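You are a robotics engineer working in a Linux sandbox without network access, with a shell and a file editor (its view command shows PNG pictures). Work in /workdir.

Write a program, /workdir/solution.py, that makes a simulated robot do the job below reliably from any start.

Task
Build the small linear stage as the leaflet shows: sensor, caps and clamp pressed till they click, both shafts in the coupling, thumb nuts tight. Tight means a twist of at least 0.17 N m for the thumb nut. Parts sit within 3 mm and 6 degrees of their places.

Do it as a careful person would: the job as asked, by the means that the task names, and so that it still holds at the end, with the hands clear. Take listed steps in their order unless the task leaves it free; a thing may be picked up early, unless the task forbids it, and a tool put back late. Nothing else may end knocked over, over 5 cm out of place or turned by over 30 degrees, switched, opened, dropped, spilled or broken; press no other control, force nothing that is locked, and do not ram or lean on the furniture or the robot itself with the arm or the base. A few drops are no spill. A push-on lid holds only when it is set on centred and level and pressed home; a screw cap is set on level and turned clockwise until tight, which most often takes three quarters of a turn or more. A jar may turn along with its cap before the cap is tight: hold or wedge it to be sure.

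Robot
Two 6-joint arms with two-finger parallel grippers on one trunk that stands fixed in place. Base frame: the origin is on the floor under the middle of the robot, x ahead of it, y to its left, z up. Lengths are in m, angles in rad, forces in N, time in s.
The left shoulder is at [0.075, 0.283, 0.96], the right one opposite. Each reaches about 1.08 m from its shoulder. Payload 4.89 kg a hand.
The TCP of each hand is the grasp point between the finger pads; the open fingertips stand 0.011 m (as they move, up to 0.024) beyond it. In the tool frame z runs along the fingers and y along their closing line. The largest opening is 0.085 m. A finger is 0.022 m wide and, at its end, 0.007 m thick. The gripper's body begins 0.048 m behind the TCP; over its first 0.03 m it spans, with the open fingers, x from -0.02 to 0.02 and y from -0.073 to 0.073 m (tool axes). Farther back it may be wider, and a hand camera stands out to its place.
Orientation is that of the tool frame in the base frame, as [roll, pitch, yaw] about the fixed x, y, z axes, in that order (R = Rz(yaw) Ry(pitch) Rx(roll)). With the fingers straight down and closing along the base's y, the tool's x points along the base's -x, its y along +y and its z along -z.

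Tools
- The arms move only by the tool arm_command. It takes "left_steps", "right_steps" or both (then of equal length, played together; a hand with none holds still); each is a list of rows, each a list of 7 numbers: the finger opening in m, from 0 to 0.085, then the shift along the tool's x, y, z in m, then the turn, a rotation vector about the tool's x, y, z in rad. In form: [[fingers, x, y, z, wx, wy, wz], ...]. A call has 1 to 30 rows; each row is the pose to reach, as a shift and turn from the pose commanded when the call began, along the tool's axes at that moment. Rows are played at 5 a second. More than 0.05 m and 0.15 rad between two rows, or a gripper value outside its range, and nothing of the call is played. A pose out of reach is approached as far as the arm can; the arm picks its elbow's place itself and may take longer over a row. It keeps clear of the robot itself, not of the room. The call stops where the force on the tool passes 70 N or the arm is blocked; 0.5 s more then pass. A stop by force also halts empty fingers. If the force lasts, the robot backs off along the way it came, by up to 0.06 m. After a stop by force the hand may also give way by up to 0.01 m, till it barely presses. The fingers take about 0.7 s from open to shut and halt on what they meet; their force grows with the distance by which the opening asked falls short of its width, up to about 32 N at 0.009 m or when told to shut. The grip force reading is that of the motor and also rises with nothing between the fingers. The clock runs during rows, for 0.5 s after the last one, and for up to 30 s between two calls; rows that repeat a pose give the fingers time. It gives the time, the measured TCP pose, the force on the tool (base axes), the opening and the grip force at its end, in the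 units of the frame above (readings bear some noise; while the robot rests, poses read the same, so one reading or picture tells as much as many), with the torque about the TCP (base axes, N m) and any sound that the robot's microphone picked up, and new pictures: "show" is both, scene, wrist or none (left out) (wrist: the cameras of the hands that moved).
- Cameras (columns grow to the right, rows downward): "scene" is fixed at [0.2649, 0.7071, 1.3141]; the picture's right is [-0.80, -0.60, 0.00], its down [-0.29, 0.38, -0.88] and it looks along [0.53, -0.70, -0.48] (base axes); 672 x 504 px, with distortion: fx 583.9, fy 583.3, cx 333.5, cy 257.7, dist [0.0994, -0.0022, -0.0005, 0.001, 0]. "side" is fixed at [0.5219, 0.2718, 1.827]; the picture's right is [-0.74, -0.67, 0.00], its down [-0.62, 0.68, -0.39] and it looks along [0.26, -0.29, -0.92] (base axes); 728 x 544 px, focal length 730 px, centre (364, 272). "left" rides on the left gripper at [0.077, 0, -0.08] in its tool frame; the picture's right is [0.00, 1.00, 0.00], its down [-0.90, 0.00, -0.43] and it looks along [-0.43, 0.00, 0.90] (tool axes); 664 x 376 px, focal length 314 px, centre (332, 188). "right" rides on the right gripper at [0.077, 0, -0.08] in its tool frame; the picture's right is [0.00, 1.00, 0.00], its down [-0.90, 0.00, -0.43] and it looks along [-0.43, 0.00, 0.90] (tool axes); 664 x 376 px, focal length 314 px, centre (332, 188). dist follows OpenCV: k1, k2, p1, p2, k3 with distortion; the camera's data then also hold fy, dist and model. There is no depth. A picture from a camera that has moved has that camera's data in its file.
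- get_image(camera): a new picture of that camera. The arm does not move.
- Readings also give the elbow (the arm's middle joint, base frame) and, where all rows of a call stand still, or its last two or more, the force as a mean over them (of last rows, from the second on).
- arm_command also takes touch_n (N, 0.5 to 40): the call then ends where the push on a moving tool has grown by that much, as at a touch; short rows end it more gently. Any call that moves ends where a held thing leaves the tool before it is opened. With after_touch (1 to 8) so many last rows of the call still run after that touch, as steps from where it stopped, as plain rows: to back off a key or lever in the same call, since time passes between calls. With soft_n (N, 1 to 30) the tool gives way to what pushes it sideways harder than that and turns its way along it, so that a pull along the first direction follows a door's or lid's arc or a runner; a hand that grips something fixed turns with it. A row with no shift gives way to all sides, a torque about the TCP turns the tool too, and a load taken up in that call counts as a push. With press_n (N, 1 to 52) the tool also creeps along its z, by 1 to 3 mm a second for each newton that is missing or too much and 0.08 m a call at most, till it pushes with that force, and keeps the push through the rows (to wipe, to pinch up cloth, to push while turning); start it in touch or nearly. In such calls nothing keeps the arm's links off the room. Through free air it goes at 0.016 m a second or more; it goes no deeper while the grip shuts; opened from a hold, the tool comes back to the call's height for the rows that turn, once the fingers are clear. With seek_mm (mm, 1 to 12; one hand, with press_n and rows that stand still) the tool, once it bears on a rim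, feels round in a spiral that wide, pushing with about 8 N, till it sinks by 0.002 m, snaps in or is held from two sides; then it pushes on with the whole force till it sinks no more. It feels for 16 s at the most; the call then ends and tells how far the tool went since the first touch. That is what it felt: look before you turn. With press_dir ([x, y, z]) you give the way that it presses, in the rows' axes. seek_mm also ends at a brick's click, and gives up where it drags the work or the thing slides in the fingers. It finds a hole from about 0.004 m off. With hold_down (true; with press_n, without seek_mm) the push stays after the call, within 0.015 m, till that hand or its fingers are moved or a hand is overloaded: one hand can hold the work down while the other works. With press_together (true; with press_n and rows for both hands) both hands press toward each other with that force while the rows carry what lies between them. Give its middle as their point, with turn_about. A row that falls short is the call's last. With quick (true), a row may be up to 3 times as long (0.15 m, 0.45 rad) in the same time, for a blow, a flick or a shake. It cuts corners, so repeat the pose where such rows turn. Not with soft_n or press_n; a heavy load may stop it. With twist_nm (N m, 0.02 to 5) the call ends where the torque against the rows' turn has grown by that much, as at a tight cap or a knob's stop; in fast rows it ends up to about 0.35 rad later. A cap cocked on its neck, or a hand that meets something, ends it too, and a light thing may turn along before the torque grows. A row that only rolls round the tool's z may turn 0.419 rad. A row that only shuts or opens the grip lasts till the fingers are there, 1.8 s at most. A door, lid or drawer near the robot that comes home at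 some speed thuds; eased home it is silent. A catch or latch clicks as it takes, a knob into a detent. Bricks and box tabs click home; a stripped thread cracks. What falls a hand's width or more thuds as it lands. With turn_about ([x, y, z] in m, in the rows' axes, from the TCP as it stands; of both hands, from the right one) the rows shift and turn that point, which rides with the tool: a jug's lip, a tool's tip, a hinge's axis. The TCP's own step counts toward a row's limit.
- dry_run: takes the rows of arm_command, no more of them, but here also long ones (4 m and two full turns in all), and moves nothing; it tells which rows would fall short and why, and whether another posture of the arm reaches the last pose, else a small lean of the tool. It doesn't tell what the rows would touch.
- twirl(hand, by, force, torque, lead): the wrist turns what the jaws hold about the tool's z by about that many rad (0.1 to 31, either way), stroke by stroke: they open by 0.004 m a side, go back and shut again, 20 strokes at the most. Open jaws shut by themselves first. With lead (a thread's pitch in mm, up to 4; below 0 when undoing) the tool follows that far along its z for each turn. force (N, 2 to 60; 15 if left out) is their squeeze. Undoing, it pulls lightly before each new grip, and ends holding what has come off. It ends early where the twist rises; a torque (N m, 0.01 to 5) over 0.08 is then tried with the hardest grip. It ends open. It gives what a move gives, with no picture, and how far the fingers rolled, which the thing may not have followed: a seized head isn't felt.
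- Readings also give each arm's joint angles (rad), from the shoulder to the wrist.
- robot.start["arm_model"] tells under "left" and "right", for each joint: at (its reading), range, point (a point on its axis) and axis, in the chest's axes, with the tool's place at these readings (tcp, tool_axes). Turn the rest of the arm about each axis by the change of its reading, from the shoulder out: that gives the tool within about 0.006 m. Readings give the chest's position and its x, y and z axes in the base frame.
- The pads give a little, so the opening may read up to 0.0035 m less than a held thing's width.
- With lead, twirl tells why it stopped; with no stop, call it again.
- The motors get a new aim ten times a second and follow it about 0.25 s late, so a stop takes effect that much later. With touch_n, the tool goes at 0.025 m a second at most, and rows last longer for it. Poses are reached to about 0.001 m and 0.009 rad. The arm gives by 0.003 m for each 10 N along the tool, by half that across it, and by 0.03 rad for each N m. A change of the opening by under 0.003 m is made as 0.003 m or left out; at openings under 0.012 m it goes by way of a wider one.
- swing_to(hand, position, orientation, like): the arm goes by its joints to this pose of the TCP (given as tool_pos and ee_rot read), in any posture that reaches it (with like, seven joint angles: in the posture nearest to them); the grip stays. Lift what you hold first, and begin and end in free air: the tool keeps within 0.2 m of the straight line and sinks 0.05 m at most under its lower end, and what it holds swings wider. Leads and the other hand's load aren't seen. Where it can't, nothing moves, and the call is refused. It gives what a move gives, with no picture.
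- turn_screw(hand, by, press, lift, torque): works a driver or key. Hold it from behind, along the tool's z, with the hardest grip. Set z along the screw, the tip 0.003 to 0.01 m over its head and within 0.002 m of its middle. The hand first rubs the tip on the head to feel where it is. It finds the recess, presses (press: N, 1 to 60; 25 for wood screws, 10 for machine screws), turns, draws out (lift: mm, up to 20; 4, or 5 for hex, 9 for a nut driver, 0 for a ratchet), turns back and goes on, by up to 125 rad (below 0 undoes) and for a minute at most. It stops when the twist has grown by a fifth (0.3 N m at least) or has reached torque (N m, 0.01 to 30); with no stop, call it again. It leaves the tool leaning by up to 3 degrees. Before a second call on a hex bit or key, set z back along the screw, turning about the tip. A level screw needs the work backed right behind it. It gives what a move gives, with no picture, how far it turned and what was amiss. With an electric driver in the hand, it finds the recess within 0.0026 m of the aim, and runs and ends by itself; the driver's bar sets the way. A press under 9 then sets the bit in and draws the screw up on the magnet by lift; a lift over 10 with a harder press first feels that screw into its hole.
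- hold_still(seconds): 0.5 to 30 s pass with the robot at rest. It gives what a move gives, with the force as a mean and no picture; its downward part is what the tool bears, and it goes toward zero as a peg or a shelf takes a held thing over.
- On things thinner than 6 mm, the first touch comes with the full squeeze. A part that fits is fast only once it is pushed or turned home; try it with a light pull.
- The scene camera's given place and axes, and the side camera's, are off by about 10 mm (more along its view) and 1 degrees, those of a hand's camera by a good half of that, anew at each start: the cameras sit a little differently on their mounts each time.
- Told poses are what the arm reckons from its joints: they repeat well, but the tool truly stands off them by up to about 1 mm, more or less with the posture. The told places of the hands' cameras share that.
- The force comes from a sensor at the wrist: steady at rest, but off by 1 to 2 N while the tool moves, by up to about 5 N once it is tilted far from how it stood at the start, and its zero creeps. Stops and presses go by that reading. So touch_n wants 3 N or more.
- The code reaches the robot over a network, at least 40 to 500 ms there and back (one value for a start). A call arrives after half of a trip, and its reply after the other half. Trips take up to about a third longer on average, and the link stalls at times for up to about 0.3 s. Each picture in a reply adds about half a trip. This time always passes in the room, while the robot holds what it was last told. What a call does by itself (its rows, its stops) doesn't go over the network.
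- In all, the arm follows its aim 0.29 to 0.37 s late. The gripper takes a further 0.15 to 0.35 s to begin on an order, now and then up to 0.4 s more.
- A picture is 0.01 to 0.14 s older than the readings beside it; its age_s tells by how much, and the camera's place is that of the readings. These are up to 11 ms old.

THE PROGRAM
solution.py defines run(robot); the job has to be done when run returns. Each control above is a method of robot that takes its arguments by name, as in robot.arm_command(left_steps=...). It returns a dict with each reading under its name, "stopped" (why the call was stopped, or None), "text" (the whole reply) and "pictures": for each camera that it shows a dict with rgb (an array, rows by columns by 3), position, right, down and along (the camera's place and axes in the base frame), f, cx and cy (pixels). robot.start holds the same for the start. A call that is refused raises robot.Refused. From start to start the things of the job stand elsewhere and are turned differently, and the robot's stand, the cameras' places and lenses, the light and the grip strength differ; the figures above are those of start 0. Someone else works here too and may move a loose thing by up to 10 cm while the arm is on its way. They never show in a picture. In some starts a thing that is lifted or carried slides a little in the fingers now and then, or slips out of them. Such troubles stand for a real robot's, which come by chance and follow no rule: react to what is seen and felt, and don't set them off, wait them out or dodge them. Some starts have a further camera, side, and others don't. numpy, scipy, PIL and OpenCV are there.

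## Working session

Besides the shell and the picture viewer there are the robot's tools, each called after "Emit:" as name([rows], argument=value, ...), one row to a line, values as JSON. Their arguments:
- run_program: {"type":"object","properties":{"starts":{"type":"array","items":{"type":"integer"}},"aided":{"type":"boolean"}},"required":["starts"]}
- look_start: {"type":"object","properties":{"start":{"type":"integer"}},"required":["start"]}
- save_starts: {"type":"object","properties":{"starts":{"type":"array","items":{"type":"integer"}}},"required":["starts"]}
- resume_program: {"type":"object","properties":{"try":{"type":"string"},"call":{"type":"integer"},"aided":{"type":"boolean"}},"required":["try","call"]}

Start 0 reads:
time_s: 0.0
left_tool_pos: [0.7206, 0.3576, 1.0012]
left_ee_rot: [3.141, 0.0, 3.14]
left_wrist_force: [0.0, 0.0, 0.0]
left_moment: [0.0, 0.0, 0.0]
left_grip_width: 0.0851
left_grasp_force: 0.1
left_joint angles: [-0.11, 0.417, 0.0, 1.426, 1.843, 1.571, -0.11]
left_elbow: [0.232, 0.4319, 1.3489]
right_tool_pos: [0.5666, -0.221, 1.0327]
right_ee_rot: [-3.142, 0.002, -3.141]
right_wrist_force: [0.0, 0.0, 0.0]
right_moment: [0.0, 0.0, 0.0]
right_grip_width: 0.0851
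right_grasp_force: 0.1
right_joint angles: [0.126, 0.119, 0.0, 1.73, 1.848, 1.571, 0.126]
right_elbow: [0.1088, -0.4071, 1.382]
chest position: [0.0001, -0.0001, 0.9601]
chest axes: [[1.0, -0.0004, 0.0], [0.0004, 1.0, 0.0], [0.0, 0.0, 1.0]]
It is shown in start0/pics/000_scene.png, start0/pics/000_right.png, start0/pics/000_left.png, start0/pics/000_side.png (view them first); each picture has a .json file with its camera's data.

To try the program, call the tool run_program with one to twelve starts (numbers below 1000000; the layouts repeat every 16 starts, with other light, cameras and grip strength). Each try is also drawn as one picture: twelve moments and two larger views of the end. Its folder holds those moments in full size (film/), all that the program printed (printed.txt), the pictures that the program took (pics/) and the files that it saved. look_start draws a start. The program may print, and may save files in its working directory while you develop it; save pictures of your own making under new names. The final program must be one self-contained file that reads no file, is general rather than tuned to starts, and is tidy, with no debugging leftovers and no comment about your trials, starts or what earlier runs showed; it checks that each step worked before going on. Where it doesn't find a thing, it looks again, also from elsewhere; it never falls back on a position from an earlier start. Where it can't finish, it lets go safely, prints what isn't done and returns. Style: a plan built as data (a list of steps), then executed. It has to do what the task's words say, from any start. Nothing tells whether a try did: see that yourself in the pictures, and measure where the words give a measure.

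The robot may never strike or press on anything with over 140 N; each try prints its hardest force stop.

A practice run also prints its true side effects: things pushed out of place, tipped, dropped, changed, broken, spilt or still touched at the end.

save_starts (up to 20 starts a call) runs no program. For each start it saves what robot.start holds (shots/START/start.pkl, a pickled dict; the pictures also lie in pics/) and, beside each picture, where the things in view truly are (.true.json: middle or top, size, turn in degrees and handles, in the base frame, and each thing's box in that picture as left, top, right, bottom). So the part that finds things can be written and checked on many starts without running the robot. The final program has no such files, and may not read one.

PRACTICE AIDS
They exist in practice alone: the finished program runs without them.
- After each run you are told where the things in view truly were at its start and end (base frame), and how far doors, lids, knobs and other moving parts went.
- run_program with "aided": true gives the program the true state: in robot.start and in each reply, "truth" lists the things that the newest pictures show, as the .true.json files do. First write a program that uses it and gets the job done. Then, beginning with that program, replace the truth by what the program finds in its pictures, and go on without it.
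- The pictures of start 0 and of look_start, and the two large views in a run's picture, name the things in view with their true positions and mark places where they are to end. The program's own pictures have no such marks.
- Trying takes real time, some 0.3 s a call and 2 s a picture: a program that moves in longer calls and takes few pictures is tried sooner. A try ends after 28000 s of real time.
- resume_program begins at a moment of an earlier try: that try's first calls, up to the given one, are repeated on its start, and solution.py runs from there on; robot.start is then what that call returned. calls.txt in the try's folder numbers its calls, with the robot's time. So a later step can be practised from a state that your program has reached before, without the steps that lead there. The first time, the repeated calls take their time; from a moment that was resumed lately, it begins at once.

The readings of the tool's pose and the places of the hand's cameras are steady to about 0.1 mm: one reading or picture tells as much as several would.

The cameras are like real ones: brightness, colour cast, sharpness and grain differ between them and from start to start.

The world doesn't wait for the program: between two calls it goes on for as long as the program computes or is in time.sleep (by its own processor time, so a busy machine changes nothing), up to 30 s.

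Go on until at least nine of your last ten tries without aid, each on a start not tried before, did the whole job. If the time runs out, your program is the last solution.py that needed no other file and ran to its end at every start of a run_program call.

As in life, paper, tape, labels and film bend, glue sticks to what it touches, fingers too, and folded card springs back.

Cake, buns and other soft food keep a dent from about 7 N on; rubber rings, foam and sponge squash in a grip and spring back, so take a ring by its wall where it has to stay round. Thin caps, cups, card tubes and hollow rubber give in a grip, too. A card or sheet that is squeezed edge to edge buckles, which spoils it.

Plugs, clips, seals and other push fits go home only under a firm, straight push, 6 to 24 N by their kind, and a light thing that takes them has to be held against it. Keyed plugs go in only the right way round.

```bash
cd /workdir; ls -laR . | head -60; cat start0/pics/*.json; nproc; free -g; python3 -c "import cv2, numpy, scipy; print(cv2.__version__, numpy.__version__, scipy.__version__)"
```

```text
.:
total 16
drwxr-xr-x  4 agent agent 4096 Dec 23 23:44 .
drwxr-xr-x 22 root  root  4096 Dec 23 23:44 ..
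drwxr-xr-x  2 agent agent 4096 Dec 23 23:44 pics
drwxr-xr-x  3 agent agent 4096 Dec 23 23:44 start0

./pics:
total 8
drwxr-xr-x 2 agent agent 4096 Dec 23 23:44 .
drwxr-xr-x 4 agent agent 4096 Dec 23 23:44 ..

./start0:
total 12
drwxr-xr-x 3 agent agent 4096 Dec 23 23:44 .
drwxr-xr-x 4 agent agent 4096 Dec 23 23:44 ..
drwxr-xr-x 2 agent agent 4096 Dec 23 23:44 pics

./start0/pics:
total 1564
drwxr-xr-x 2 agent agent   4096 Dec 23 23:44 .
drwxr-xr-x 3 agent agent   4096 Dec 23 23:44 ..
-rw-r--r-- 1 agent agent    197 Jan  1  1970 000_left.json
-rw-r--r-- 1 agent agent 275337 Jan  1  1970 000_left.png
-rw-r--r-- 1 agent agent    198 Jan  1  1970 000_right.json
-rw-r--r-- 1 agent agent 356574 Jan  1  1970 000_right.png
-rw-r--r-- 1 agent agent    277 Jan  1  1970 000_scene.json
-rw-r--r-- 1 agent agent 412730 Jan  1  1970 000_scene.png
-rw-r--r-- 1 agent agent    198 Jan  1  1970 000_side.json
-rw-r--r-- 1 agent agent 521774 Jan  1  1970 000_side.png
{"position": [0.6445, 0.3575, 1.0816], "right": [0.0017, 1.0, -0.0009], "down": [0.9023, -0.0011, 0.4311], "along": [0.4311, -0.0015, -0.9023], "f": 314.2, "cx": 332.0, "cy": 188.0, "age_s": 0.102}{"position": [0.4894, -0.2215, 1.1122], "right": [0.0012, 1.0, -0.0003], "down": [0.9021, -0.0011, 0.4317], "along": [0.4317, -0.0008, -0.9021], "f": 314.2, "cx": 332.0, "cy": 188.0, "age_s": 0.102}{"position": [0.2649, 0.7071, 1.3141], "right": [-0.7986, -0.6019, 0.0], "down": [-0.2884, 0.3826, -0.8778], "along": [0.5283, -0.7009, -0.4791], "f": 583.9, "cx": 333.5, "cy": 257.7, "fy": 583.3, "dist": [0.0994, -0.0022, -0.0005, 0.001, 0], "model": "radial", "age_s": 0.101}{"position": [0.5219, 0.2718, 1.827], "right": [-0.7417, -0.6707, 0.0], "down": [-0.6168, 0.6821, -0.3929], "along": [0.2635, -0.2914, -0.9196], "f": 730.3, "cx": 364.0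, "cy": 272.0, "age_s": 0.123}2
               total        used        free      shared  buff/cache   available
Mem:               3           0           3           0           0           3
Swap:              0           0           0
4.12.0 2.3.5 1.16.1
```

View /workdir/start0/pics/000_scene.png

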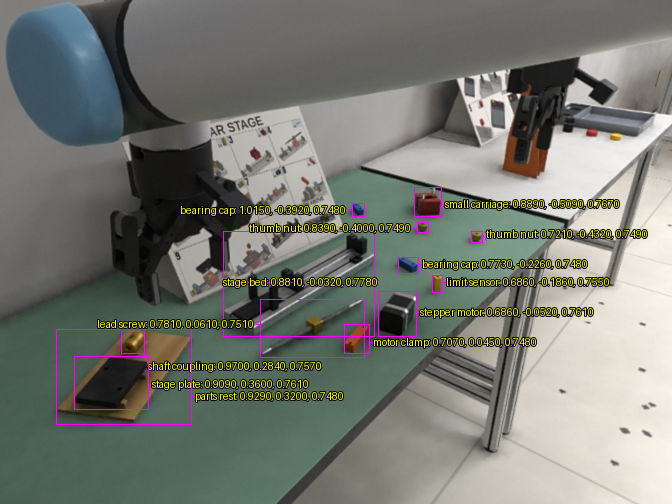

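View /workdir/start0/pics/000_right.png

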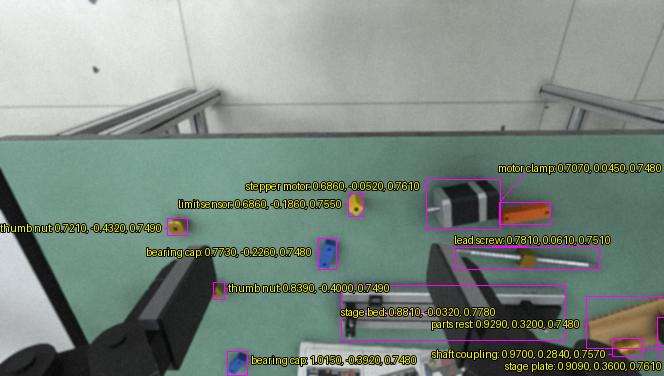

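View /workdir/start0/pics/000_left.png

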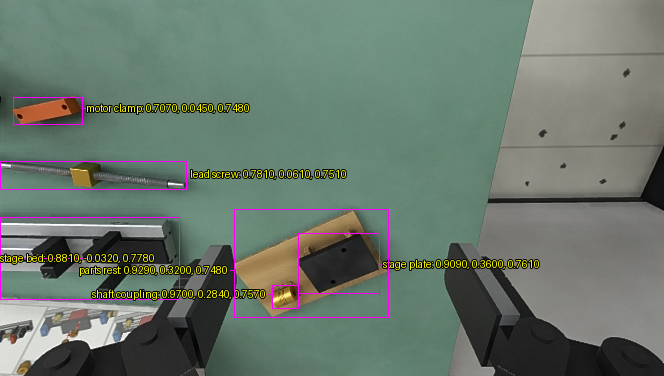

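View /workdir/start0/pics/000_side.png

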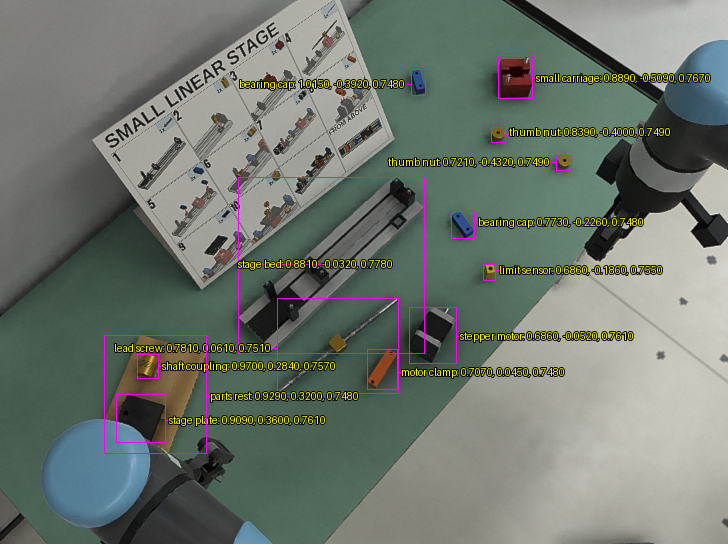

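Emit:
save_starts(starts=[0,1,2,3,4,5,6,7,8,9,10,11,12,13,14,15])

```text
shots/0: start.pkl, pics/000_scene.true.json, pics/000_right.true.json, pics/000_left.true.json, pics/000_side.true.json
shots/1: start.pkl, pics/000_scene.true.json, pics/000_right.true.json, pics/000_left.true.json, pics/000_side.true.json
shots/2: start.pkl, pics/000_scene.true.json, pics/000_right.true.json, pics/000_left.true.json, pics/000_side.true.json
shots/3: start.pkl, pics/000_scene.true.json, pics/000_right.true.json, pics/000_left.true.json, pics/000_side.true.json
shots/4: start.pkl, pics/000_scene.true.json, pics/000_right.true.json, pics/000_left.true.json, pics/000_side.true.json
shots/5: start.pkl, pics/000_scene.true.json, pics/000_right.true.json, pics/000_left.true.json, pics/000_side.true.json
shots/6: start.pkl, pics/000_scene.true.json, pics/000_right.true.json, pics/000_left.true.json, pics/000_side.true.json
shots/7: start.pkl, pics/000_scene.true.json, pics/000_right.true.json, pics/000_left.true.json, pics/000_side.true.json
shots/8: start.pkl, pics/000_scene.true.json, pics/000_right.true.json, pics/000_left.true.json, pics/000_side.true.json
shots/9: start.pkl, pics/000_scene.true.json, pics/000_right.true.json, pics/000_left.true.json, pics/000_side.true.json
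shots/10: start.pkl, pics/000_scene.true.json, pics/000_right.true.json, pics/000_left.true.json, pics/000_side.true.json
shots/11: start.pkl, pics/000_scene.true.json, pics/000_right.true.json, pics/000_left.true.json, pics/000_side.true.json
shots/12: start.pkl, pics/000_scene.true.json, pics/000_right.true.json, pics/000_left.true.json, pics/000_side.true.json
shots/13: start.pkl, pics/000_scene.true.json, pics/000_right.true.json, pics/000_left.true.json, pics/000_side.true.json
shots/14: start.pkl, pics/000_scene.true.json, pics/000_right.true.json, pics/000_left.true.json, pics/000_side.true.json
shots/15: start.pkl, pics/000_scene.true.json, pics/000_right.true.json, pics/000_left.true.json, pics/000_side.true.json
```

```bash
cd /workdir; ls -R shots/0 pics; cat shots/0/pics/000_side.true.json; python3 -c "
import pickle
d=pickle.load(open('shots/0/start.pkl','rb'))
for k,v in d.items():
    if k=='pictures':
        for c,p in v.items(): print(c,{a:(b if a!='rgb' else b.shape) for a,b in p.items()})
    else: print(k,':',v)
"
```

```text
pics:

shots/0:
pics
start.pkl

shots/0/pics:
000_left.json
000_left.png
000_left.true.json
000_right.json
000_right.png
000_right.true.json
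000_scene.json
000_scene.png
000_scene.true.json
000_side.json
000_side.png
000_side.true.json
{"time_s": 0.0, "things": [{"name": "stage bed", "centre": [0.881, -0.032, 0.778], "size": [0.342, 0.076, 0.076], "yaw": -92.0, "tilt": 0, "foot_top_z": [0.74, 0.816], "box": [238, 177, 424, 353]}, {"name": "small carriage", "centre": [0.889, -0.509, 0.767], "size": [0.05, 0.056, 0.053], "yaw": 44.0, "tilt": 0, "foot_top_z": [0.74, 0.793], "box": [498, 55, 532, 98]}, {"name": "lead screw", "centre": [0.781, 0.061, 0.751], "size": [0.232, 0.022, 0.022], "yaw": 82.0, "tilt": 0, "foot_top_z": [0.74, 0.762], "box": [277, 298, 398, 393]}, {"name": "shaft coupling", "centre": [0.97, 0.284, 0.757], "size": [0.021, 0.021, 0.03], "yaw": -145.0, "tilt": 90, "foot_top_z": [0.746, 0.767], "box": [137, 354, 158, 378]}, {"name": "stepper motor", "centre": [0.686, -0.052, 0.761], "size": [0.084, 0.042, 0.042], "yaw": -79.0, "tilt": 0, "foot_top_z": [0.74, 0.782], "box": [409, 307, 456, 363]}, {"name": "stage plate", "centre": [0.909, 0.36, 0.761], "size": [0.09, 0.058, 0.01], "yaw": -63.0, "tilt": 0, "foot_top_z": [0.756, 0.766], "box": [116, 394, 165, 442]}, {"name": "limit sensor", "centre": [0.686, -0.186, 0.755], "size": [0.014, 0.012, 0.03], "yaw": -38.0, "tilt": 0, "foot_top_z": [0.74, 0.77], "box": [483, 264, 495, 280]}, {"name": "bearing cap", "centre": [0.773, -0.226, 0.748], "size": [0.016, 0.042, 0.016], "yaw": 75.0, "tilt": 0, "foot_top_z": [0.74, 0.756], "box": [451, 211, 474, 238]}, {"name": "bearing cap", "centre": [1.015, -0.392, 0.748], "size": [0.016, 0.042, 0.016], "yaw": 55.0, "tilt": 0, "foot_top_z": [0.74, 0.756], "box": [411, 69, 425, 95]}, {"name": "motor clamp", "centre": [0.707, 0.045, 0.748], "size": [0.016, 0.06, 0.016], "yaw": 10.0, "tilt": 0, "foot_top_z": [0.74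, 0.756], "box": [367, 349, 397, 389]}, {"name": "thumb nut", "centre": [0.839, -0.4, 0.749], "size": [0.022, 0.022, 0.018], "yaw": 75.0, "tilt": 0, "foot_top_z": [0.74, 0.758], "box": [491, 127, 505, 142]}, {"name": "thumb nut", "centre": [0.721, -0.432, 0.749], "size": [0.022, 0.022, 0.018], "yaw": 19.0, "tilt": 0, "foot_top_z": [0.74, 0.758], "box": [556, 155, 571, 170]}, {"name": "parts rest", "centre": [0.929, 0.32, 0.748], "size": [0.19, 0.11, 0.016], "yaw": -63.0, "tilt": 0, "foot_top_z": [0.74, 0.756], "box": [104, 335, 206, 453]}]}stopped : None
text : time_s: 0.0
left_tool_pos: [0.7206, 0.3576, 1.0012]
left_ee_rot: [3.141, 0.0, 3.14]
left_wrist_force: [0.0, 0.0, 0.0]
left_moment: [0.0, 0.0, 0.0]
left_grip_width: 0.0851
left_grasp_force: 0.1
left_joint angles: [-0.11, 0.417, 0.0, 1.426, 1.843, 1.571, -0.11]
left_elbow: [0.232, 0.4319, 1.3489]
right_tool_pos: [0.5666, -0.221, 1.0327]
right_ee_rot: [-3.142, 0.002, -3.141]
right_wrist_force: [0.0, 0.0, 0.0]
right_moment: [0.0, 0.0, 0.0]
right_grip_width: 0.0851
right_grasp_force: 0.1
right_joint angles: [0.126, 0.119, 0.0, 1.73, 1.848, 1.571, 0.126]
right_elbow: [0.1088, -0.4071, 1.382]
chest position: [0.0001, -0.0001, 0.9601]
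chest axes: [[1.0, -0.0004, 0.0], [0.0004, 1.0, 0.0], [0.0, 0.0, 1.0]]
time_s : 0.0
left_tool_pos : [0.7206, 0.3576, 1.0012]
left_ee_rot : [3.141, 0.0, 3.14]
left_wrist_force : [0.0, 0.0, 0.0]
left_moment : [0.0, 0.0, 0.0]
left_grip_width : 0.0851
left_grasp_force : 0.1
left_joint angles : [-0.11, 0.417, 0.0, 1.426, 1.843, 1.571, -0.11]
left_elbow : [0.232, 0.4319, 1.3489]
right_tool_pos : [0.5666, -0.221, 1.0327]
right_ee_rot : [-3.142, 0.002, -3.141]
right_wrist_force : [0.0, 0.0, 0.0]
right_moment : [0.0, 0.0, 0.0]
right_grip_width : 0.0851
right_grasp_force : 0.1
right_joint angles : [0.126, 0.119, 0.0, 1.73, 1.848, 1.571, 0.126]
right_elbow : [0.1088, -0.4071, 1.382]
chest position : [0.0001, -0.0001, 0.9601]
chest axes : [[1.0, -0.0004, 0.0], [0.0004, 1.0, 0.0], [0.0, 0.0, 1.0]]
scene {'position': array([0.2649, 0.7071, 1.3141]), 'right': array([-0.7986, -0.6019,  0.    ]), 'down': array([-0.2884,  0.3826, -0.8778]), 'along': array([ 0.5283, -0.7009, -0.4791]), 'f': 583.9, 'cx': 333.5, 'cy': 257.7, 'fy': 583.3, 'dist': array([ 0.0994, -0.0022, -0.0005,  0.001 ,  0.    ]), 'model': 'radial', 'age_s': 0.101, 'rgb': (504, 672, 3)}
right {'position': array([ 0.4894, -0.2215,  1.1122]), 'right': array([ 1.2e-03,  1.0e+00, -3.0e-04]), 'down': array([ 0.9021, -0.0011,  0.4317]), 'along': array([ 4.317e-01, -8.000e-04, -9.021e-01]), 'f': 314.2, 'cx': 332.0, 'cy': 188.0, 'age_s': 0.102, 'rgb': (376, 664, 3)}
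left {'position': array([0.6445, 0.3575, 1.0816]), 'right': array([ 1.7e-03,  1.0e+00, -9.0e-04]), 'down': array([ 0.9023, -0.0011,  0.4311]), 'along': array([ 0.4311, -0.0015, -0.9023]), 'f': 314.2, 'cx': 332.0, 'cy': 188.0, 'age_s': 0.102, 'rgb': (376, 664, 3)}
side {'position': array([0.5219, 0.2718, 1.827 ]), 'right': array([-0.7417, -0.6707,  0.    ]), 'down': array([-0.6168,  0.6821, -0.3929]), 'along': array([ 0.2635, -0.2914, -0.9196]), 'f': 730.3, 'cx': 364.0, 'cy': 272.0, 'age_s': 0.123, 'rgb': (544, 728, 3)}
arm_model : {'left': {'at': [-0.10996, 0.41661, 0.0, 1.42646, 1.84324, 1.57027, -0.11048], 'range': [[-2.96706, 2.96706], [-1.65806, 1.95477], [0.0, 0.0], [0.03491, 2.86234], [-1.15192, 4.76475], [-2.96706, 2.96706], [-3.05433, 3.05433]], 'point': [[0.06, 0.42, 0.0], [0.0751, 0.2828, 0.0], [0.0751, 0.2828, 0.0], [0.2317, 0.4319, 0.3886], [0.607, 0.4733, 0.2832], [0.6209, 0.3471, 0.2832], [0.7204, 0.358, 0.1832]], 'axis': [[0.0, 0.0, -1.0], [-0.1097, 0.994, 0.0], [0.0, 0.0, 0.0], [-0.1097, 0.994, 0.0], [0.1097, -0.994, 0.0], [0.994, 0.1097, 0.0001], [-0.0001, 0.0005, 1.0]], 'slides': [False, False, False, False, False, False, False], 'tcp': [0.7204, 0.358, 0.0412], 'tool_axes': [[-1.0, 0.0005, -0.0001], [0.0005, 1.0, -0.0005], [0.0001, -0.0005, -1.0]]}, 'right': {'at': [0.12584, 0.11833, 0.0, 1.72927, 1.84865, 1.5708, 0.12584], 'range': [[-2.96706, 2.96706], [-1.65806, 1.95477], [0.0, 0.0], [0.03491, 2.86234], [-1.15192, 4.76475], [-2.96706, 2.96706], [-3.05433, 3.05433]], 'point': [[0.06, -0.42, 0.0], [0.0427, -0.2831, 0.0], [0.0427, -0.2831, 0.0], [0.1089, -0.4068, 0.422], [0.483, -0.3595, 0.3149], [0.4671, -0.2335, 0.3149], [0.5664, -0.2209, 0.215]], 'axis': [[0.0, 0.0, 1.0], [-0.1254, 0.9921, 0.0], [0.0, 0.0, 0.0], [-0.1254, 0.9921, 0.0], [0.1254, -0.9921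, 0.0], [-0.9921, -0.1254, -0.001], [0.0009, 0.0001, -1.0]], 'slides': [False, False, False, False, False, False, False], 'tcp': [0.5665, -0.2209, 0.0729], 'tool_axes': [[-1.0, 0.0, -0.0009], [0.0, 1.0, 0.0001], [0.0009, 0.0001, -1.0]]}}
```

```bash
cd /workdir; mkdir -p dev; cat > dev/lay.py <<'E'
import json,pickle,glob
for s in range(16):
    d=pickle.load(open(f'shots/{s}/start.pkl','rb'))
    th={}
    for c in d['pictures']:
        for t in json.load(open(f'shots/{s}/pics/000_{c}.true.json'))['things']:
            th[(t['name'],tuple(t['centre']))]=t
    print('== start',s,d['left_tool_pos'],d['right_tool_pos'],d['chest position'],list(d['pictures']), d['pictures']['left']['f'],d['pictures']['left']['rgb'].shape, d['pictures']['left'].get('dist'))
    for k,t in sorted(th.items()):
        print('   ',t['name'],t['centre'],t['size'],t['yaw'],t['tilt'],t['foot_top_z'],{a:b for a,b in t.items() if a not in('name','centre','size','yaw','tilt','foot_top_z','box')})
E
python3 dev/lay.py
```

```text
== start 0 [0.7206, 0.3576, 1.0012] [0.5666, -0.221, 1.0327] [0.0001, -0.0001, 0.9601] ['scene', 'right', 'left', 'side'] 314.2 (376, 664, 3) None
    bearing cap [0.773, -0.226, 0.748] [0.016, 0.042, 0.016] 75.0 0 [0.74, 0.756] {}
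    bearing cap [1.015, -0.392, 0.748] [0.016, 0.042, 0.016] 55.0 0 [0.74, 0.756] {}
    lead screw [0.781, 0.061, 0.751] [0.232, 0.022, 0.022] 82.0 0 [0.74, 0.762] {}
    limit sensor [0.686, -0.186, 0.755] [0.014, 0.012, 0.03] -38.0 0 [0.74, 0.77] {}
    motor clamp [0.707, 0.045, 0.748] [0.016, 0.06, 0.016] 10.0 0 [0.74, 0.756] {}
    parts rest [0.929, 0.32, 0.748] [0.19, 0.11, 0.016] -63.0 0 [0.74, 0.756] {}
    shaft coupling [0.97, 0.284, 0.757] [0.021, 0.021, 0.03] -145.0 90 [0.746, 0.767] {}
    small carriage [0.889, -0.509, 0.767] [0.05, 0.056, 0.053] 44.0 0 [0.74, 0.793] {}
    stage bed [0.881, -0.032, 0.778] [0.342, 0.076, 0.076] -92.0 0 [0.74, 0.816] {}
    stage plate [0.909, 0.36, 0.761] [0.09, 0.058, 0.01] -63.0 0 [0.756, 0.766] {}
    stepper motor [0.686, -0.052, 0.761] [0.084, 0.042, 0.042] -79.0 0 [0.74, 0.782] {}
    thumb nut [0.721, -0.432, 0.749] [0.022, 0.022, 0.018] 19.0 0 [0.74, 0.758] {}
    thumb nut [0.839, -0.4, 0.749] [0.022, 0.022, 0.018] 75.0 0 [0.74, 0.758] {}
== start 1 [0.6609, 0.3073, 1.0157] [0.5596, -0.2168, 1.0406] [-0.0001, -0.0001, 0.9601] ['scene', 'right', 'left', 'side'] 314.2 (376, 664, 3) None
    bearing cap [0.801, -0.352, 0.748] [0.016, 0.042, 0.016] 125.0 0 [0.74, 0.756] {}
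    bearing cap [0.952, -0.191, 0.748] [0.016, 0.042, 0.016] 31.0 0 [0.74, 0.756] {}
    lead screw [0.674, 0.23, 0.751] [0.232, 0.022, 0.022] -86.0 0 [0.74, 0.762] {}
    limit sensor [0.888, -0.362, 0.755] [0.014, 0.012, 0.03] -163.0 0 [0.74, 0.77] {}
    motor clamp [0.957, 0.028, 0.748] [0.016, 0.06, 0.016] -69.0 0 [0.74, 0.756] {}
    parts rest [0.904, 0.347, 0.748] [0.19, 0.11, 0.016] -73.0 0 [0.74, 0.756] {}
    shaft coupling [0.938, 0.306, 0.757] [0.021, 0.021, 0.03] -155.0 90 [0.746, 0.767] {}
    small carriage [0.747, -0.19, 0.767] [0.05, 0.056, 0.053] 23.0 0 [0.74, 0.793] {}
    stage bed [0.817, 0.039, 0.778] [0.342, 0.076, 0.076] -79.0 0 [0.74, 0.816] {}
    stage plate [0.891, 0.39, 0.761] [0.09, 0.058, 0.01] -73.0 0 [0.756, 0.766] {}
    stepper motor [0.767, 0.318, 0.761] [0.084, 0.042, 0.042] -102.0 0 [0.74, 0.782] {}
    thumb nut [0.698, -0.071, 0.749] [0.022, 0.022, 0.018] 116.0 0 [0.74, 0.758] {}
    thumb nut [0.757, -0.296, 0.749] [0.022, 0.022, 0.018] 139.0 0 [0.74, 0.758] {}
== start 2 [0.5124, 0.2272, 1.0914] [0.6037, -0.2904, 0.9984] [0.0, -0.0002, 0.9599] ['scene', 'right', 'left', 'side'] 314.2 (376, 664, 3) None
    bearing cap [0.653, -0.142, 0.748] [0.016, 0.042, 0.016] -151.0 0 [0.74, 0.756] {}
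    bearing cap [0.988, -0.372, 0.748] [0.016, 0.042, 0.016] 154.0 0 [0.74, 0.756] {}
    lead screw [0.734, -0.017, 0.751] [0.232, 0.022, 0.022] -85.0 0 [0.74, 0.762] {}
    limit sensor [0.868, -0.261, 0.755] [0.014, 0.012, 0.03] -84.0 0 [0.74, 0.77] {}
    motor clamp [0.65, 0.116, 0.748] [0.016, 0.06, 0.016] -14.0 0 [0.74, 0.756] {}
    shaft coupling [0.854, 0.285, 0.757] [0.021, 0.021, 0.03] -162.0 90 [0.746, 0.767] {}
    small carriage [0.698, -0.275, 0.767] [0.05, 0.056, 0.053] 10.0 0 [0.74, 0.793] {}
    stage bed [0.834, -0.014, 0.778] [0.342, 0.076, 0.076] -88.0 0 [0.74, 0.816] {}
    stage plate [0.817, 0.375, 0.761] [0.09, 0.058, 0.01] -80.0 0 [0.756, 0.766] {}
    stepper motor [0.669, -0.041, 0.761] [0.084, 0.042, 0.042] 92.0 0 [0.74, 0.782] {}
    thumb nut [0.731, -0.182, 0.749] [0.022, 0.022, 0.018] -63.0 0 [0.74, 0.758] {}
    thumb nut [1.082, -0.311, 0.749] [0.022, 0.022, 0.018] 148.0 0 [0.74, 0.758] {}
== start 3 [0.6731, 0.2063, 1.0193] [0.6483, -0.3117, 1.0496] [0.0, -0.0, 0.96] ['scene', 'right', 'left', 'side'] 314.2 (376, 664, 3) None
    bearing cap [0.671, -0.17, 0.748] [0.016, 0.042, 0.016] 97.0 0 [0.74, 0.756] {}
    bearing cap [0.799, -0.317, 0.748] [0.016, 0.042, 0.016] 85.0 0 [0.74, 0.756] {}
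    lead screw [0.672, 0.118, 0.751] [0.232, 0.022, 0.022] 121.0 0 [0.74, 0.762] {}
    limit sensor [0.755, -0.281, 0.755] [0.014, 0.012, 0.03] 130.0 0 [0.74, 0.77] {}
    motor clamp [0.918, -0.098, 0.748] [0.016, 0.06, 0.016] 145.0 0 [0.74, 0.756] {}
    parts rest [0.917, 0.347, 0.748] [0.19, 0.11, 0.016] -69.0 0 [0.74, 0.756] {}
    shaft coupling [0.954, 0.308, 0.757] [0.021, 0.021, 0.03] -151.0 90 [0.746, 0.767] {}
    small carriage [0.665, -0.047, 0.767] [0.05, 0.056, 0.053] -151.0 0 [0.74, 0.793] {}
    stage bed [0.817, 0.014, 0.778] [0.342, 0.076, 0.076] -89.0 0 [0.74, 0.816] {}
    stage plate [0.902, 0.39, 0.761] [0.09, 0.058, 0.01] -69.0 0 [0.756, 0.766] {}
    stepper motor [0.722, 0.295, 0.761] [0.084, 0.042, 0.042] -154.0 0 [0.74, 0.782] {}
    thumb nut [0.796, -0.241, 0.749] [0.022, 0.022, 0.018] 176.0 0 [0.74, 0.758] {}
    thumb nut [0.86, -0.356, 0.749] [0.022, 0.022, 0.018] -44.0 0 [0.74, 0.758] {}
== start 4 [0.5692, 0.275, 1.0717] [0.5768, -0.3202, 1.067] [-0.0001, -0.0, 0.9601] ['scene', 'right', 'left', 'side'] 314.2 (376, 664, 3) None
    bearing cap [0.938, -0.236, 0.748] [0.016, 0.042, 0.016] 65.0 0 [0.74, 0.756] {}
    bearing cap [1.093, -0.406, 0.748] [0.016, 0.042, 0.016] 90.0 0 [0.74, 0.756] {}
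    lead screw [0.677, 0.03, 0.751] [0.232, 0.022, 0.022] -112.0 0 [0.74, 0.762] {}
    limit sensor [0.729, -0.215, 0.755] [0.014, 0.012, 0.03] 80.0 0 [0.74, 0.77] {}
    motor clamp [0.94, 0.063, 0.748] [0.016, 0.06, 0.016] 55.0 0 [0.74, 0.756] {}
    shaft coupling [0.94, 0.22, 0.757] [0.021, 0.021, 0.03] -175.0 90 [0.746, 0.767] {}
    small carriage [0.661, -0.487, 0.767] [0.05, 0.056, 0.053] -63.0 0 [0.74, 0.793] {}
    stage bed [0.813, -0.058, 0.778] [0.342, 0.076, 0.076] -88.0 0 [0.74, 0.816] {}
    stage plate [0.925, 0.316, 0.761] [0.09, 0.058, 0.01] -93.0 0 [0.756, 0.766] {}
    stepper motor [0.717, 0.206, 0.761] [0.084, 0.042, 0.042] 176.0 0 [0.74, 0.782] {}
    thumb nut [0.686, -0.191, 0.749] [0.022, 0.022, 0.018] -164.0 0 [0.74, 0.758] {}
    thumb nut [0.956, -0.309, 0.749] [0.022, 0.022, 0.018] 14.0 0 [0.74, 0.758] {}
== start 5 [0.561, 0.2483, 1.0335] [0.6095, -0.2745, 1.0794] [-0.0001, -0.0001, 0.9602] ['scene', 'right', 'left', 'side'] 314.2 (376, 664, 3) None
    bearing cap [0.92, -0.219, 0.748] [0.016, 0.042, 0.016] 144.0 0 [0.74, 0.756] {}
    bearing cap [0.949, -0.152, 0.748] [0.016, 0.042, 0.016] 176.0 0 [0.74, 0.756] {}
    lead screw [0.721, -0.055, 0.751] [0.232, 0.022, 0.022] -102.0 0 [0.74, 0.762] {}
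    limit sensor [0.842, -0.265, 0.755] [0.014, 0.012, 0.03] -178.0 0 [0.74, 0.77] {}
    motor clamp [0.948, 0.127, 0.748] [0.016, 0.06, 0.016] -95.0 0 [0.74, 0.756] {}
    shaft coupling [0.916, 0.287, 0.757] [0.021, 0.021, 0.03] -178.0 90 [0.746, 0.767] {}
    small carriage [0.748, -0.401, 0.767] [0.05, 0.056, 0.053] 156.0 0 [0.74, 0.793] {}
    stage bed [0.831, 0.038, 0.778] [0.342, 0.076, 0.076] 92.0 0 [0.74, 0.816] {}
    stage plate [0.905, 0.384, 0.761] [0.09, 0.058, 0.01] -96.0 0 [0.756, 0.766] {}
    stepper motor [0.754, 0.293, 0.761] [0.084, 0.042, 0.042] 100.0 0 [0.74, 0.782] {}
    thumb nut [0.928, -0.289, 0.749] [0.022, 0.022, 0.018] 68.0 0 [0.74, 0.758] {}
    thumb nut [0.981, -0.363, 0.749] [0.022, 0.022, 0.018] -175.0 0 [0.74, 0.758] {}
== start 6 [0.701, 0.3467, 0.9968] [0.6144, -0.3569, 1.0111] [0.0002, -0.0001, 0.9599] ['scene', 'right', 'left', 'side'] 314.2 (376, 664, 3) None
    bearing cap [0.834, -0.292, 0.748] [0.016, 0.042, 0.016] -92.0 0 [0.74, 0.756] {}
    bearing cap [0.874, -0.46, 0.748] [0.016, 0.042, 0.016] 100.0 0 [0.74, 0.756] {}
    lead screw [0.725, -0.042, 0.751] [0.232, 0.022, 0.022] -90.0 0 [0.74, 0.762] {}
    limit sensor [0.748, -0.277, 0.755] [0.014, 0.012, 0.03] -179.0 0 [0.74, 0.77] {}
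    motor clamp [0.665, 0.032, 0.748] [0.016, 0.06, 0.016] 19.0 0 [0.74, 0.756] {}
    parts rest [0.977, 0.281, 0.748] [0.19, 0.11, 0.016] -88.0 0 [0.74, 0.756] {}
    shaft coupling [0.998, 0.232, 0.757] [0.021, 0.021, 0.03] -170.0 90 [0.746, 0.767] {}
    small carriage [0.749, -0.348, 0.767] [0.05, 0.056, 0.053] 78.0 0 [0.74, 0.793] {}
    stage bed [0.813, -0.046, 0.778] [0.342, 0.076, 0.076] -83.0 0 [0.74, 0.816] {}
    stage plate [0.975, 0.326, 0.761] [0.09, 0.058, 0.01] -88.0 0 [0.756, 0.766] {}
    stepper motor [0.736, 0.26, 0.761] [0.084, 0.042, 0.042] -169.0 0 [0.74, 0.782] {}
    thumb nut [0.673, -0.083, 0.749] [0.022, 0.022, 0.018] -39.0 0 [0.74, 0.758] {}
    thumb nut [0.747, -0.433, 0.749] [0.022, 0.022, 0.018] -49.0 0 [0.74, 0.758] {}
== start 7 [0.578, 0.2353, 1.0583] [0.6591, -0.3799, 1.0497] [0.0002, 0.0001, 0.96] ['scene', 'right', 'left', 'side'] 314.2 (376, 664, 3) None
    bearing cap [0.84, -0.411, 0.748] [0.016, 0.042, 0.016] -60.0 0 [0.74, 0.756] {}
    bearing cap [0.866, -0.692, 0.748] [0.016, 0.042, 0.016] -111.0 0 [0.74, 0.756] {}
    lead screw [0.69, -0.184, 0.751] [0.232, 0.022, 0.022] -96.0 0 [0.74, 0.762] {}
    limit sensor [0.936, -0.173, 0.755] [0.014, 0.012, 0.03] -157.0 0 [0.74, 0.77] {}
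    motor clamp [0.738, 0.12, 0.748] [0.016, 0.06, 0.016] -2.0 0 [0.74, 0.756] {}
    shaft coupling [0.935, 0.09, 0.757] [0.021, 0.021, 0.03] 174.0 90 [0.746, 0.767] {}
    small carriage [0.75, -0.442, 0.767] [0.05, 0.056, 0.053] 172.0 0 [0.74, 0.793] {}
    stage bed [0.831, -0.168, 0.778] [0.342, 0.076, 0.076] -89.0 0 [0.74, 0.816] {}
    stage plate [0.939, 0.187, 0.761] [0.09, 0.058, 0.01] -104.0 0 [0.756, 0.766] {}
    stepper motor [0.7, 0.001, 0.761] [0.084, 0.042, 0.042] -163.0 0 [0.74, 0.782] {}
    thumb nut [0.876, -0.634, 0.749] [0.022, 0.022, 0.018] -90.0 0 [0.74, 0.758] {}
    thumb nut [0.909, -0.403, 0.749] [0.022, 0.022, 0.018] 156.0 0 [0.74, 0.758] {}
== start 8 [0.6376, 0.2423, 1.0922] [0.5822, -0.206, 1.0099] [-0.0002, -0.0001, 0.96] ['scene', 'right', 'left', 'side'] 314.2 (376, 664, 3) None
    bearing cap [0.769, -0.33, 0.748] [0.016, 0.042, 0.016] 113.0 0 [0.74, 0.756] {}
    bearing cap [0.924, -0.239, 0.748] [0.016, 0.042, 0.016] -128.0 0 [0.74, 0.756] {}
    lead screw [0.943, 0.099, 0.751] [0.232, 0.022, 0.022] -97.0 0 [0.74, 0.762] {}
    limit sensor [0.709, -0.223, 0.755] [0.014, 0.012, 0.03] -17.0 0 [0.74, 0.77] {}
    motor clamp [0.736, 0.127, 0.748] [0.016, 0.06, 0.016] 173.0 0 [0.74, 0.756] {}
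    shaft coupling [0.944, 0.311, 0.757] [0.021, 0.021, 0.03] 159.0 90 [0.746, 0.767] {}
    small carriage [0.746, 0.021, 0.767] [0.05, 0.056, 0.053] 174.0 0 [0.74, 0.793] {}
    stage bed [0.848, 0.003, 0.778] [0.342, 0.076, 0.076] -87.0 0 [0.74, 0.816] {}
    stage plate [0.972, 0.404, 0.761] [0.09, 0.058, 0.01] -119.0 0 [0.756, 0.766] {}
    stepper motor [0.785, 0.328, 0.761] [0.084, 0.042, 0.042] -90.0 0 [0.74, 0.782] {}
    thumb nut [0.855, -0.269, 0.749] [0.022, 0.022, 0.018] -80.0 0 [0.74, 0.758] {}
    thumb nut [0.92, -0.406, 0.749] [0.022, 0.022, 0.018] 179.0 0 [0.74, 0.758] {}
== start 9 [0.5424, 0.141, 1.0521] [0.4894, -0.3771, 0.9898] [0.0, 0.0, 0.9598] ['scene', 'right', 'left', 'side'] 314.2 (376, 664, 3) None
    bearing cap [0.642, -0.103, 0.748] [0.016, 0.042, 0.016] -9.0 0 [0.74, 0.756] {}
    bearing cap [0.955, -0.445, 0.748] [0.016, 0.042, 0.016] -68.0 0 [0.74, 0.756] {}
    lead screw [0.737, -0.134, 0.751] [0.232, 0.022, 0.022] 94.0 0 [0.74, 0.762] {}
    limit sensor [0.889, -0.565, 0.755] [0.014, 0.012, 0.03] 56.0 0 [0.74, 0.77] {}
    motor clamp [0.918, 0.05, 0.748] [0.016, 0.06, 0.016] 85.0 0 [0.74, 0.756] {}
    shaft coupling [0.938, 0.128, 0.757] [0.021, 0.021, 0.03] -173.0 90 [0.746, 0.767] {}
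    small carriage [0.932, -0.639, 0.767] [0.05, 0.056, 0.053] 76.0 0 [0.74, 0.793] {}
    stage bed [0.874, -0.179, 0.778] [0.342, 0.076, 0.076] -91.0 0 [0.74, 0.816] {}
    stage plate [0.92, 0.223, 0.761] [0.09, 0.058, 0.01] -91.0 0 [0.756, 0.766] {}
    stepper motor [0.738, 0.15, 0.761] [0.084, 0.042, 0.042] 104.0 0 [0.74, 0.782] {}
    thumb nut [0.687, -0.415, 0.749] [0.022, 0.022, 0.018] -88.0 0 [0.74, 0.758] {}
    thumb nut [0.694, -0.31, 0.749] [0.022, 0.022, 0.018] 70.0 0 [0.74, 0.758] {}
== start 10 [0.5509, 0.1034, 1.0227] [0.6323, -0.3094, 1.092] [-0.0001, 0.0001, 0.96] ['scene', 'right', 'left', 'side'] 314.2 (376, 664, 3) None
    bearing cap [0.922, -0.493, 0.748] [0.016, 0.042, 0.016] -68.0 0 [0.74, 0.756] {}
    bearing cap [0.97, -0.302, 0.748] [0.016, 0.042, 0.016] -52.0 0 [0.74, 0.756] {}
    lead screw [0.749, -0.259, 0.751] [0.232, 0.022, 0.022] -80.0 0 [0.74, 0.762] {}
    limit sensor [0.978, -0.459, 0.755] [0.014, 0.012, 0.03] 162.0 0 [0.74, 0.77] {}
    motor clamp [0.991, 0.13, 0.748] [0.016, 0.06, 0.016] -11.0 0 [0.74, 0.756] {}
    parts rest [0.854, 0.159, 0.748] [0.19, 0.11, 0.016] -116.0 0 [0.74, 0.756] {}
    shaft coupling [0.85, 0.106, 0.757] [0.021, 0.021, 0.03] 162.0 90 [0.746, 0.767] {}
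    small carriage [0.766, -0.455, 0.767] [0.05, 0.056, 0.053] 62.0 0 [0.74, 0.793] {}
    stage bed [0.885, -0.2, 0.778] [0.342, 0.076, 0.076] -90.0 0 [0.74, 0.816] {}
    stage plate [0.873, 0.2, 0.761] [0.09, 0.058, 0.01] -116.0 0 [0.756, 0.766] {}
    stepper motor [0.782, -0.06, 0.761] [0.084, 0.042, 0.042] -65.0 0 [0.74, 0.782] {}
    thumb nut [0.812, -0.342, 0.749] [0.022, 0.022, 0.018] 175.0 0 [0.74, 0.758] {}
    thumb nut [0.869, -0.639, 0.749] [0.022, 0.022, 0.018] 8.0 0 [0.74, 0.758] {}
== start 11 [0.5728, 0.1872, 1.0415] [0.528, -0.1882, 1.0436] [0.0, -0.0, 0.9601] ['scene', 'right', 'left', 'side'] 314.2 (376, 664, 3) None
    bearing cap [0.664, -0.461, 0.748] [0.016, 0.042, 0.016] 64.0 0 [0.74, 0.756] {}
    bearing cap [0.741, -0.269, 0.748] [0.016, 0.042, 0.016] 44.0 0 [0.74, 0.756] {}
    lead screw [0.733, -0.117, 0.751] [0.232, 0.022, 0.022] 109.0 0 [0.74, 0.762] {}
    limit sensor [0.959, -0.21, 0.755] [0.014, 0.012, 0.03] -45.0 0 [0.74, 0.77] {}
    motor clamp [0.938, 0.169, 0.748] [0.016, 0.06, 0.016] -169.0 0 [0.74, 0.756] {}
    parts rest [0.834, 0.201, 0.748] [0.19, 0.11, 0.016] -88.0 0 [0.74, 0.756] {}
    shaft coupling [0.855, 0.152, 0.757] [0.021, 0.021, 0.03] -170.0 90 [0.746, 0.767] {}
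    small carriage [0.827, -0.445, 0.767] [0.05, 0.056, 0.053] -124.0 0 [0.74, 0.793] {}
    stage bed [0.846, -0.091, 0.778] [0.342, 0.076, 0.076] -90.0 0 [0.74, 0.816] {}
    stage plate [0.832, 0.246, 0.761] [0.09, 0.058, 0.01] -88.0 0 [0.756, 0.766] {}
    stepper motor [0.709, 0.089, 0.761] [0.084, 0.042, 0.042] 57.0 0 [0.74, 0.782] {}
    thumb nut [0.924, -0.295, 0.749] [0.022, 0.022, 0.018] -145.0 0 [0.74, 0.758] {}
    thumb nut [1.07, -0.364, 0.749] [0.022, 0.022, 0.018] -98.0 0 [0.74, 0.758] {}
== start 12 [0.5141, 0.2247, 1.0811] [0.5144, -0.2229, 1.0507] [0.0001, 0.0001, 0.96] ['scene', 'right', 'left', 'side'] 314.2 (376, 664, 3) None
    bearing cap [0.74, -0.304, 0.748] [0.016, 0.042, 0.016] 33.0 0 [0.74, 0.756] {}
    bearing cap [0.951, -0.118, 0.748] [0.016, 0.042, 0.016] 102.0 0 [0.74, 0.756] {}
    lead screw [0.762, -0.144, 0.751] [0.232, 0.022, 0.022] -106.0 0 [0.74, 0.762] {}
    limit sensor [0.665, 0.022, 0.755] [0.014, 0.012, 0.03] 175.0 0 [0.74, 0.77] {}
    motor clamp [0.875, 0.108, 0.748] [0.016, 0.06, 0.016] -31.0 0 [0.74, 0.756] {}
    shaft coupling [0.902, 0.242, 0.757] [0.021, 0.021, 0.03] 171.0 90 [0.746, 0.767] {}
    small carriage [0.897, -0.443, 0.767] [0.05, 0.056, 0.053] -171.0 0 [0.74, 0.793] {}
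    stage bed [0.865, -0.152, 0.778] [0.342, 0.076, 0.076] -89.0 0 [0.74, 0.816] {}
    stage plate [0.911, 0.339, 0.761] [0.09, 0.058, 0.01] -107.0 0 [0.756, 0.766] {}
    stepper motor [0.721, 0.235, 0.761] [0.084, 0.042, 0.042] -80.0 0 [0.74, 0.782] {}
    thumb nut [0.681, -0.285, 0.749] [0.022, 0.022, 0.018] -2.0 0 [0.74, 0.758] {}
    thumb nut [0.942, -0.513, 0.749] [0.022, 0.022, 0.018] 61.0 0 [0.74, 0.758] {}
== start 13 [0.6554, 0.2945, 1.0685] [0.5591, -0.257, 1.0141] [-0.0002, -0.0, 0.96] ['scene', 'right', 'left', 'side'] 314.2 (376, 664, 3) None
    bearing cap [0.812, -0.254, 0.748] [0.016, 0.042, 0.016] -161.0 0 [0.74, 0.756] {}
    bearing cap [0.952, -0.316, 0.748] [0.016, 0.042, 0.016] 44.0 0 [0.74, 0.756] {}
    lead screw [0.7, -0.037, 0.751] [0.232, 0.022, 0.022] 90.0 0 [0.74, 0.762] {}
    limit sensor [0.642, -0.275, 0.755] [0.014, 0.012, 0.03] 167.0 0 [0.74, 0.77] {}
    motor clamp [0.928, 0.058, 0.748] [0.016, 0.06, 0.016] -35.0 0 [0.74, 0.756] {}
    parts rest [0.817, 0.325, 0.748] [0.19, 0.11, 0.016] -93.0 0 [0.74, 0.756] {}
    shaft coupling [0.835, 0.274, 0.757] [0.021, 0.021, 0.03] -175.0 90 [0.746, 0.767] {}
    small carriage [0.885, -0.487, 0.767] [0.05, 0.056, 0.053] -26.0 0 [0.74, 0.793] {}
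    stage bed [0.836, -0.019, 0.778] [0.342, 0.076, 0.076] -90.0 0 [0.74, 0.816] {}
    stage plate [0.819, 0.37, 0.761] [0.09, 0.058, 0.01] -93.0 0 [0.756, 0.766] {}
    stepper motor [0.711, 0.334, 0.761] [0.084, 0.042, 0.042] 95.0 0 [0.74, 0.782] {}
    thumb nut [0.679, -0.234, 0.749] [0.022, 0.022, 0.018] -151.0 0 [0.74, 0.758] {}
    thumb nut [0.762, -0.139, 0.749] [0.022, 0.022, 0.018] 43.0 0 [0.74, 0.758] {}
== start 14 [0.5368, 0.1606, 1.0758] [0.3748, -0.6488, 1.0084] [-0.0002, 0.0, 0.96] ['scene', 'right', 'left', 'side'] 314.2 (376, 664, 3) None
    bearing cap [0.793, -0.533, 0.748] [0.016, 0.042, 0.016] 138.0 0 [0.74, 0.756] {}
    bearing cap [0.938, -0.39, 0.748] [0.016, 0.042, 0.016] -124.0 0 [0.74, 0.756] {}
    lead screw [0.709, -0.241, 0.751] [0.232, 0.022, 0.022] -95.0 0 [0.74, 0.762] {}
    limit sensor [0.9, -0.348, 0.755] [0.014, 0.012, 0.03] 99.0 0 [0.74, 0.77] {}
    motor clamp [0.799, 0.201, 0.748] [0.016, 0.06, 0.016] -33.0 0 [0.74, 0.756] {}
    shaft coupling [1.023, 0.088, 0.757] [0.021, 0.021, 0.03] -150.0 90 [0.746, 0.767] {}
    small carriage [0.898, -0.532, 0.767] [0.05, 0.056, 0.053] 154.0 0 [0.74, 0.793] {}
    stage bed [0.806, -0.201, 0.778] [0.342, 0.076, 0.076] -85.0 0 [0.74, 0.816] {}
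    stage plate [0.969, 0.168, 0.761] [0.09, 0.058, 0.01] -68.0 0 [0.756, 0.766] {}
    stepper motor [0.628, -0.305, 0.761] [0.084, 0.042, 0.042] 112.0 0 [0.74, 0.782] {}
    thumb nut [0.698, -0.436, 0.749] [0.022, 0.022, 0.018] 141.0 0 [0.74, 0.758] {}
    thumb nut [0.977, -0.492, 0.749] [0.022, 0.022, 0.018] 124.0 0 [0.74, 0.758] {}
== start 15 [0.5258, 0.1935, 1.0176] [0.399, -0.6011, 1.0198] [0.0, 0.0001, 0.96] ['scene', 'right', 'left', 'side'] 314.2 (376, 664, 3) None
    bearing cap [0.848, -0.473, 0.748] [0.016, 0.042, 0.016] 152.0 0 [0.74, 0.756] {}
    bearing cap [1.041, -0.413, 0.748] [0.016, 0.042, 0.016] 101.0 0 [0.74, 0.756] {}
    lead screw [0.66, -0.114, 0.751] [0.232, 0.022, 0.022] 91.0 0 [0.74, 0.762] {}
    limit sensor [0.98, -0.31, 0.755] [0.014, 0.012, 0.03] -30.0 0 [0.74, 0.77] {}
    motor clamp [0.659, 0.126, 0.748] [0.016, 0.06, 0.016] -157.0 0 [0.74, 0.756] {}
    shaft coupling [0.851, 0.297, 0.757] [0.021, 0.021, 0.03] 162.0 90 [0.746, 0.767] {}
    small carriage [0.844, -0.374, 0.767] [0.05, 0.056, 0.053] -85.0 0 [0.74, 0.793] {}
    stage bed [0.865, 0.027, 0.778] [0.342, 0.076, 0.076] -119.0 0 [0.74, 0.816] {}
    stage plate [0.875, 0.391, 0.761] [0.09, 0.058, 0.01] -116.0 0 [0.756, 0.766] {}
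    stepper motor [0.696, 0.332, 0.761] [0.084, 0.042, 0.042] 164.0 0 [0.74, 0.782] {}
    thumb nut [0.899, -0.235, 0.749] [0.022, 0.022, 0.018] 111.0 0 [0.74, 0.758] {}
    thumb nut [0.912, -0.329, 0.749] [0.022, 0.022, 0.018] -107.0 0 [0.74, 0.758] {}
```

```bash
cd /workdir; cat > dev/mont.py <<'E'
import sys,cv2,numpy as np
def mont(files,out,cols,w,h):
    rows=(len(files)+cols-1)//cols
    M=np.zeros((rows*h,cols*w,3),np.uint8)
    for i,f in enumerate(files):
        im=cv2.imread(f) if isinstance(f,str) else f
        if im is None: continue
        s=min(w/im.shape[1],h/im.shape[0])
        im=cv2.resize(im,None,fx=s,fy=s,interpolation=cv2.INTER_AREA if s<1 else cv2.INTER_CUBIC)[:h,:w]
        M[i//cols*h:i//cols*h+im.shape[0],i%cols*w:i%cols*w+im.shape[1]]=im
    cv2.imwrite(out,M)
if __name__=='__main__':
    mont(sys.argv[5:],sys.argv[1],int(sys.argv[2]),int(sys.argv[3]),int(sys.argv[4]))
E
python3 dev/mont.py dev/m1.png 4 480 360 $(for i in $(seq 0 15); do echo shots/$i/pics/000_scene.png; done)
```

```text
(no output)
```

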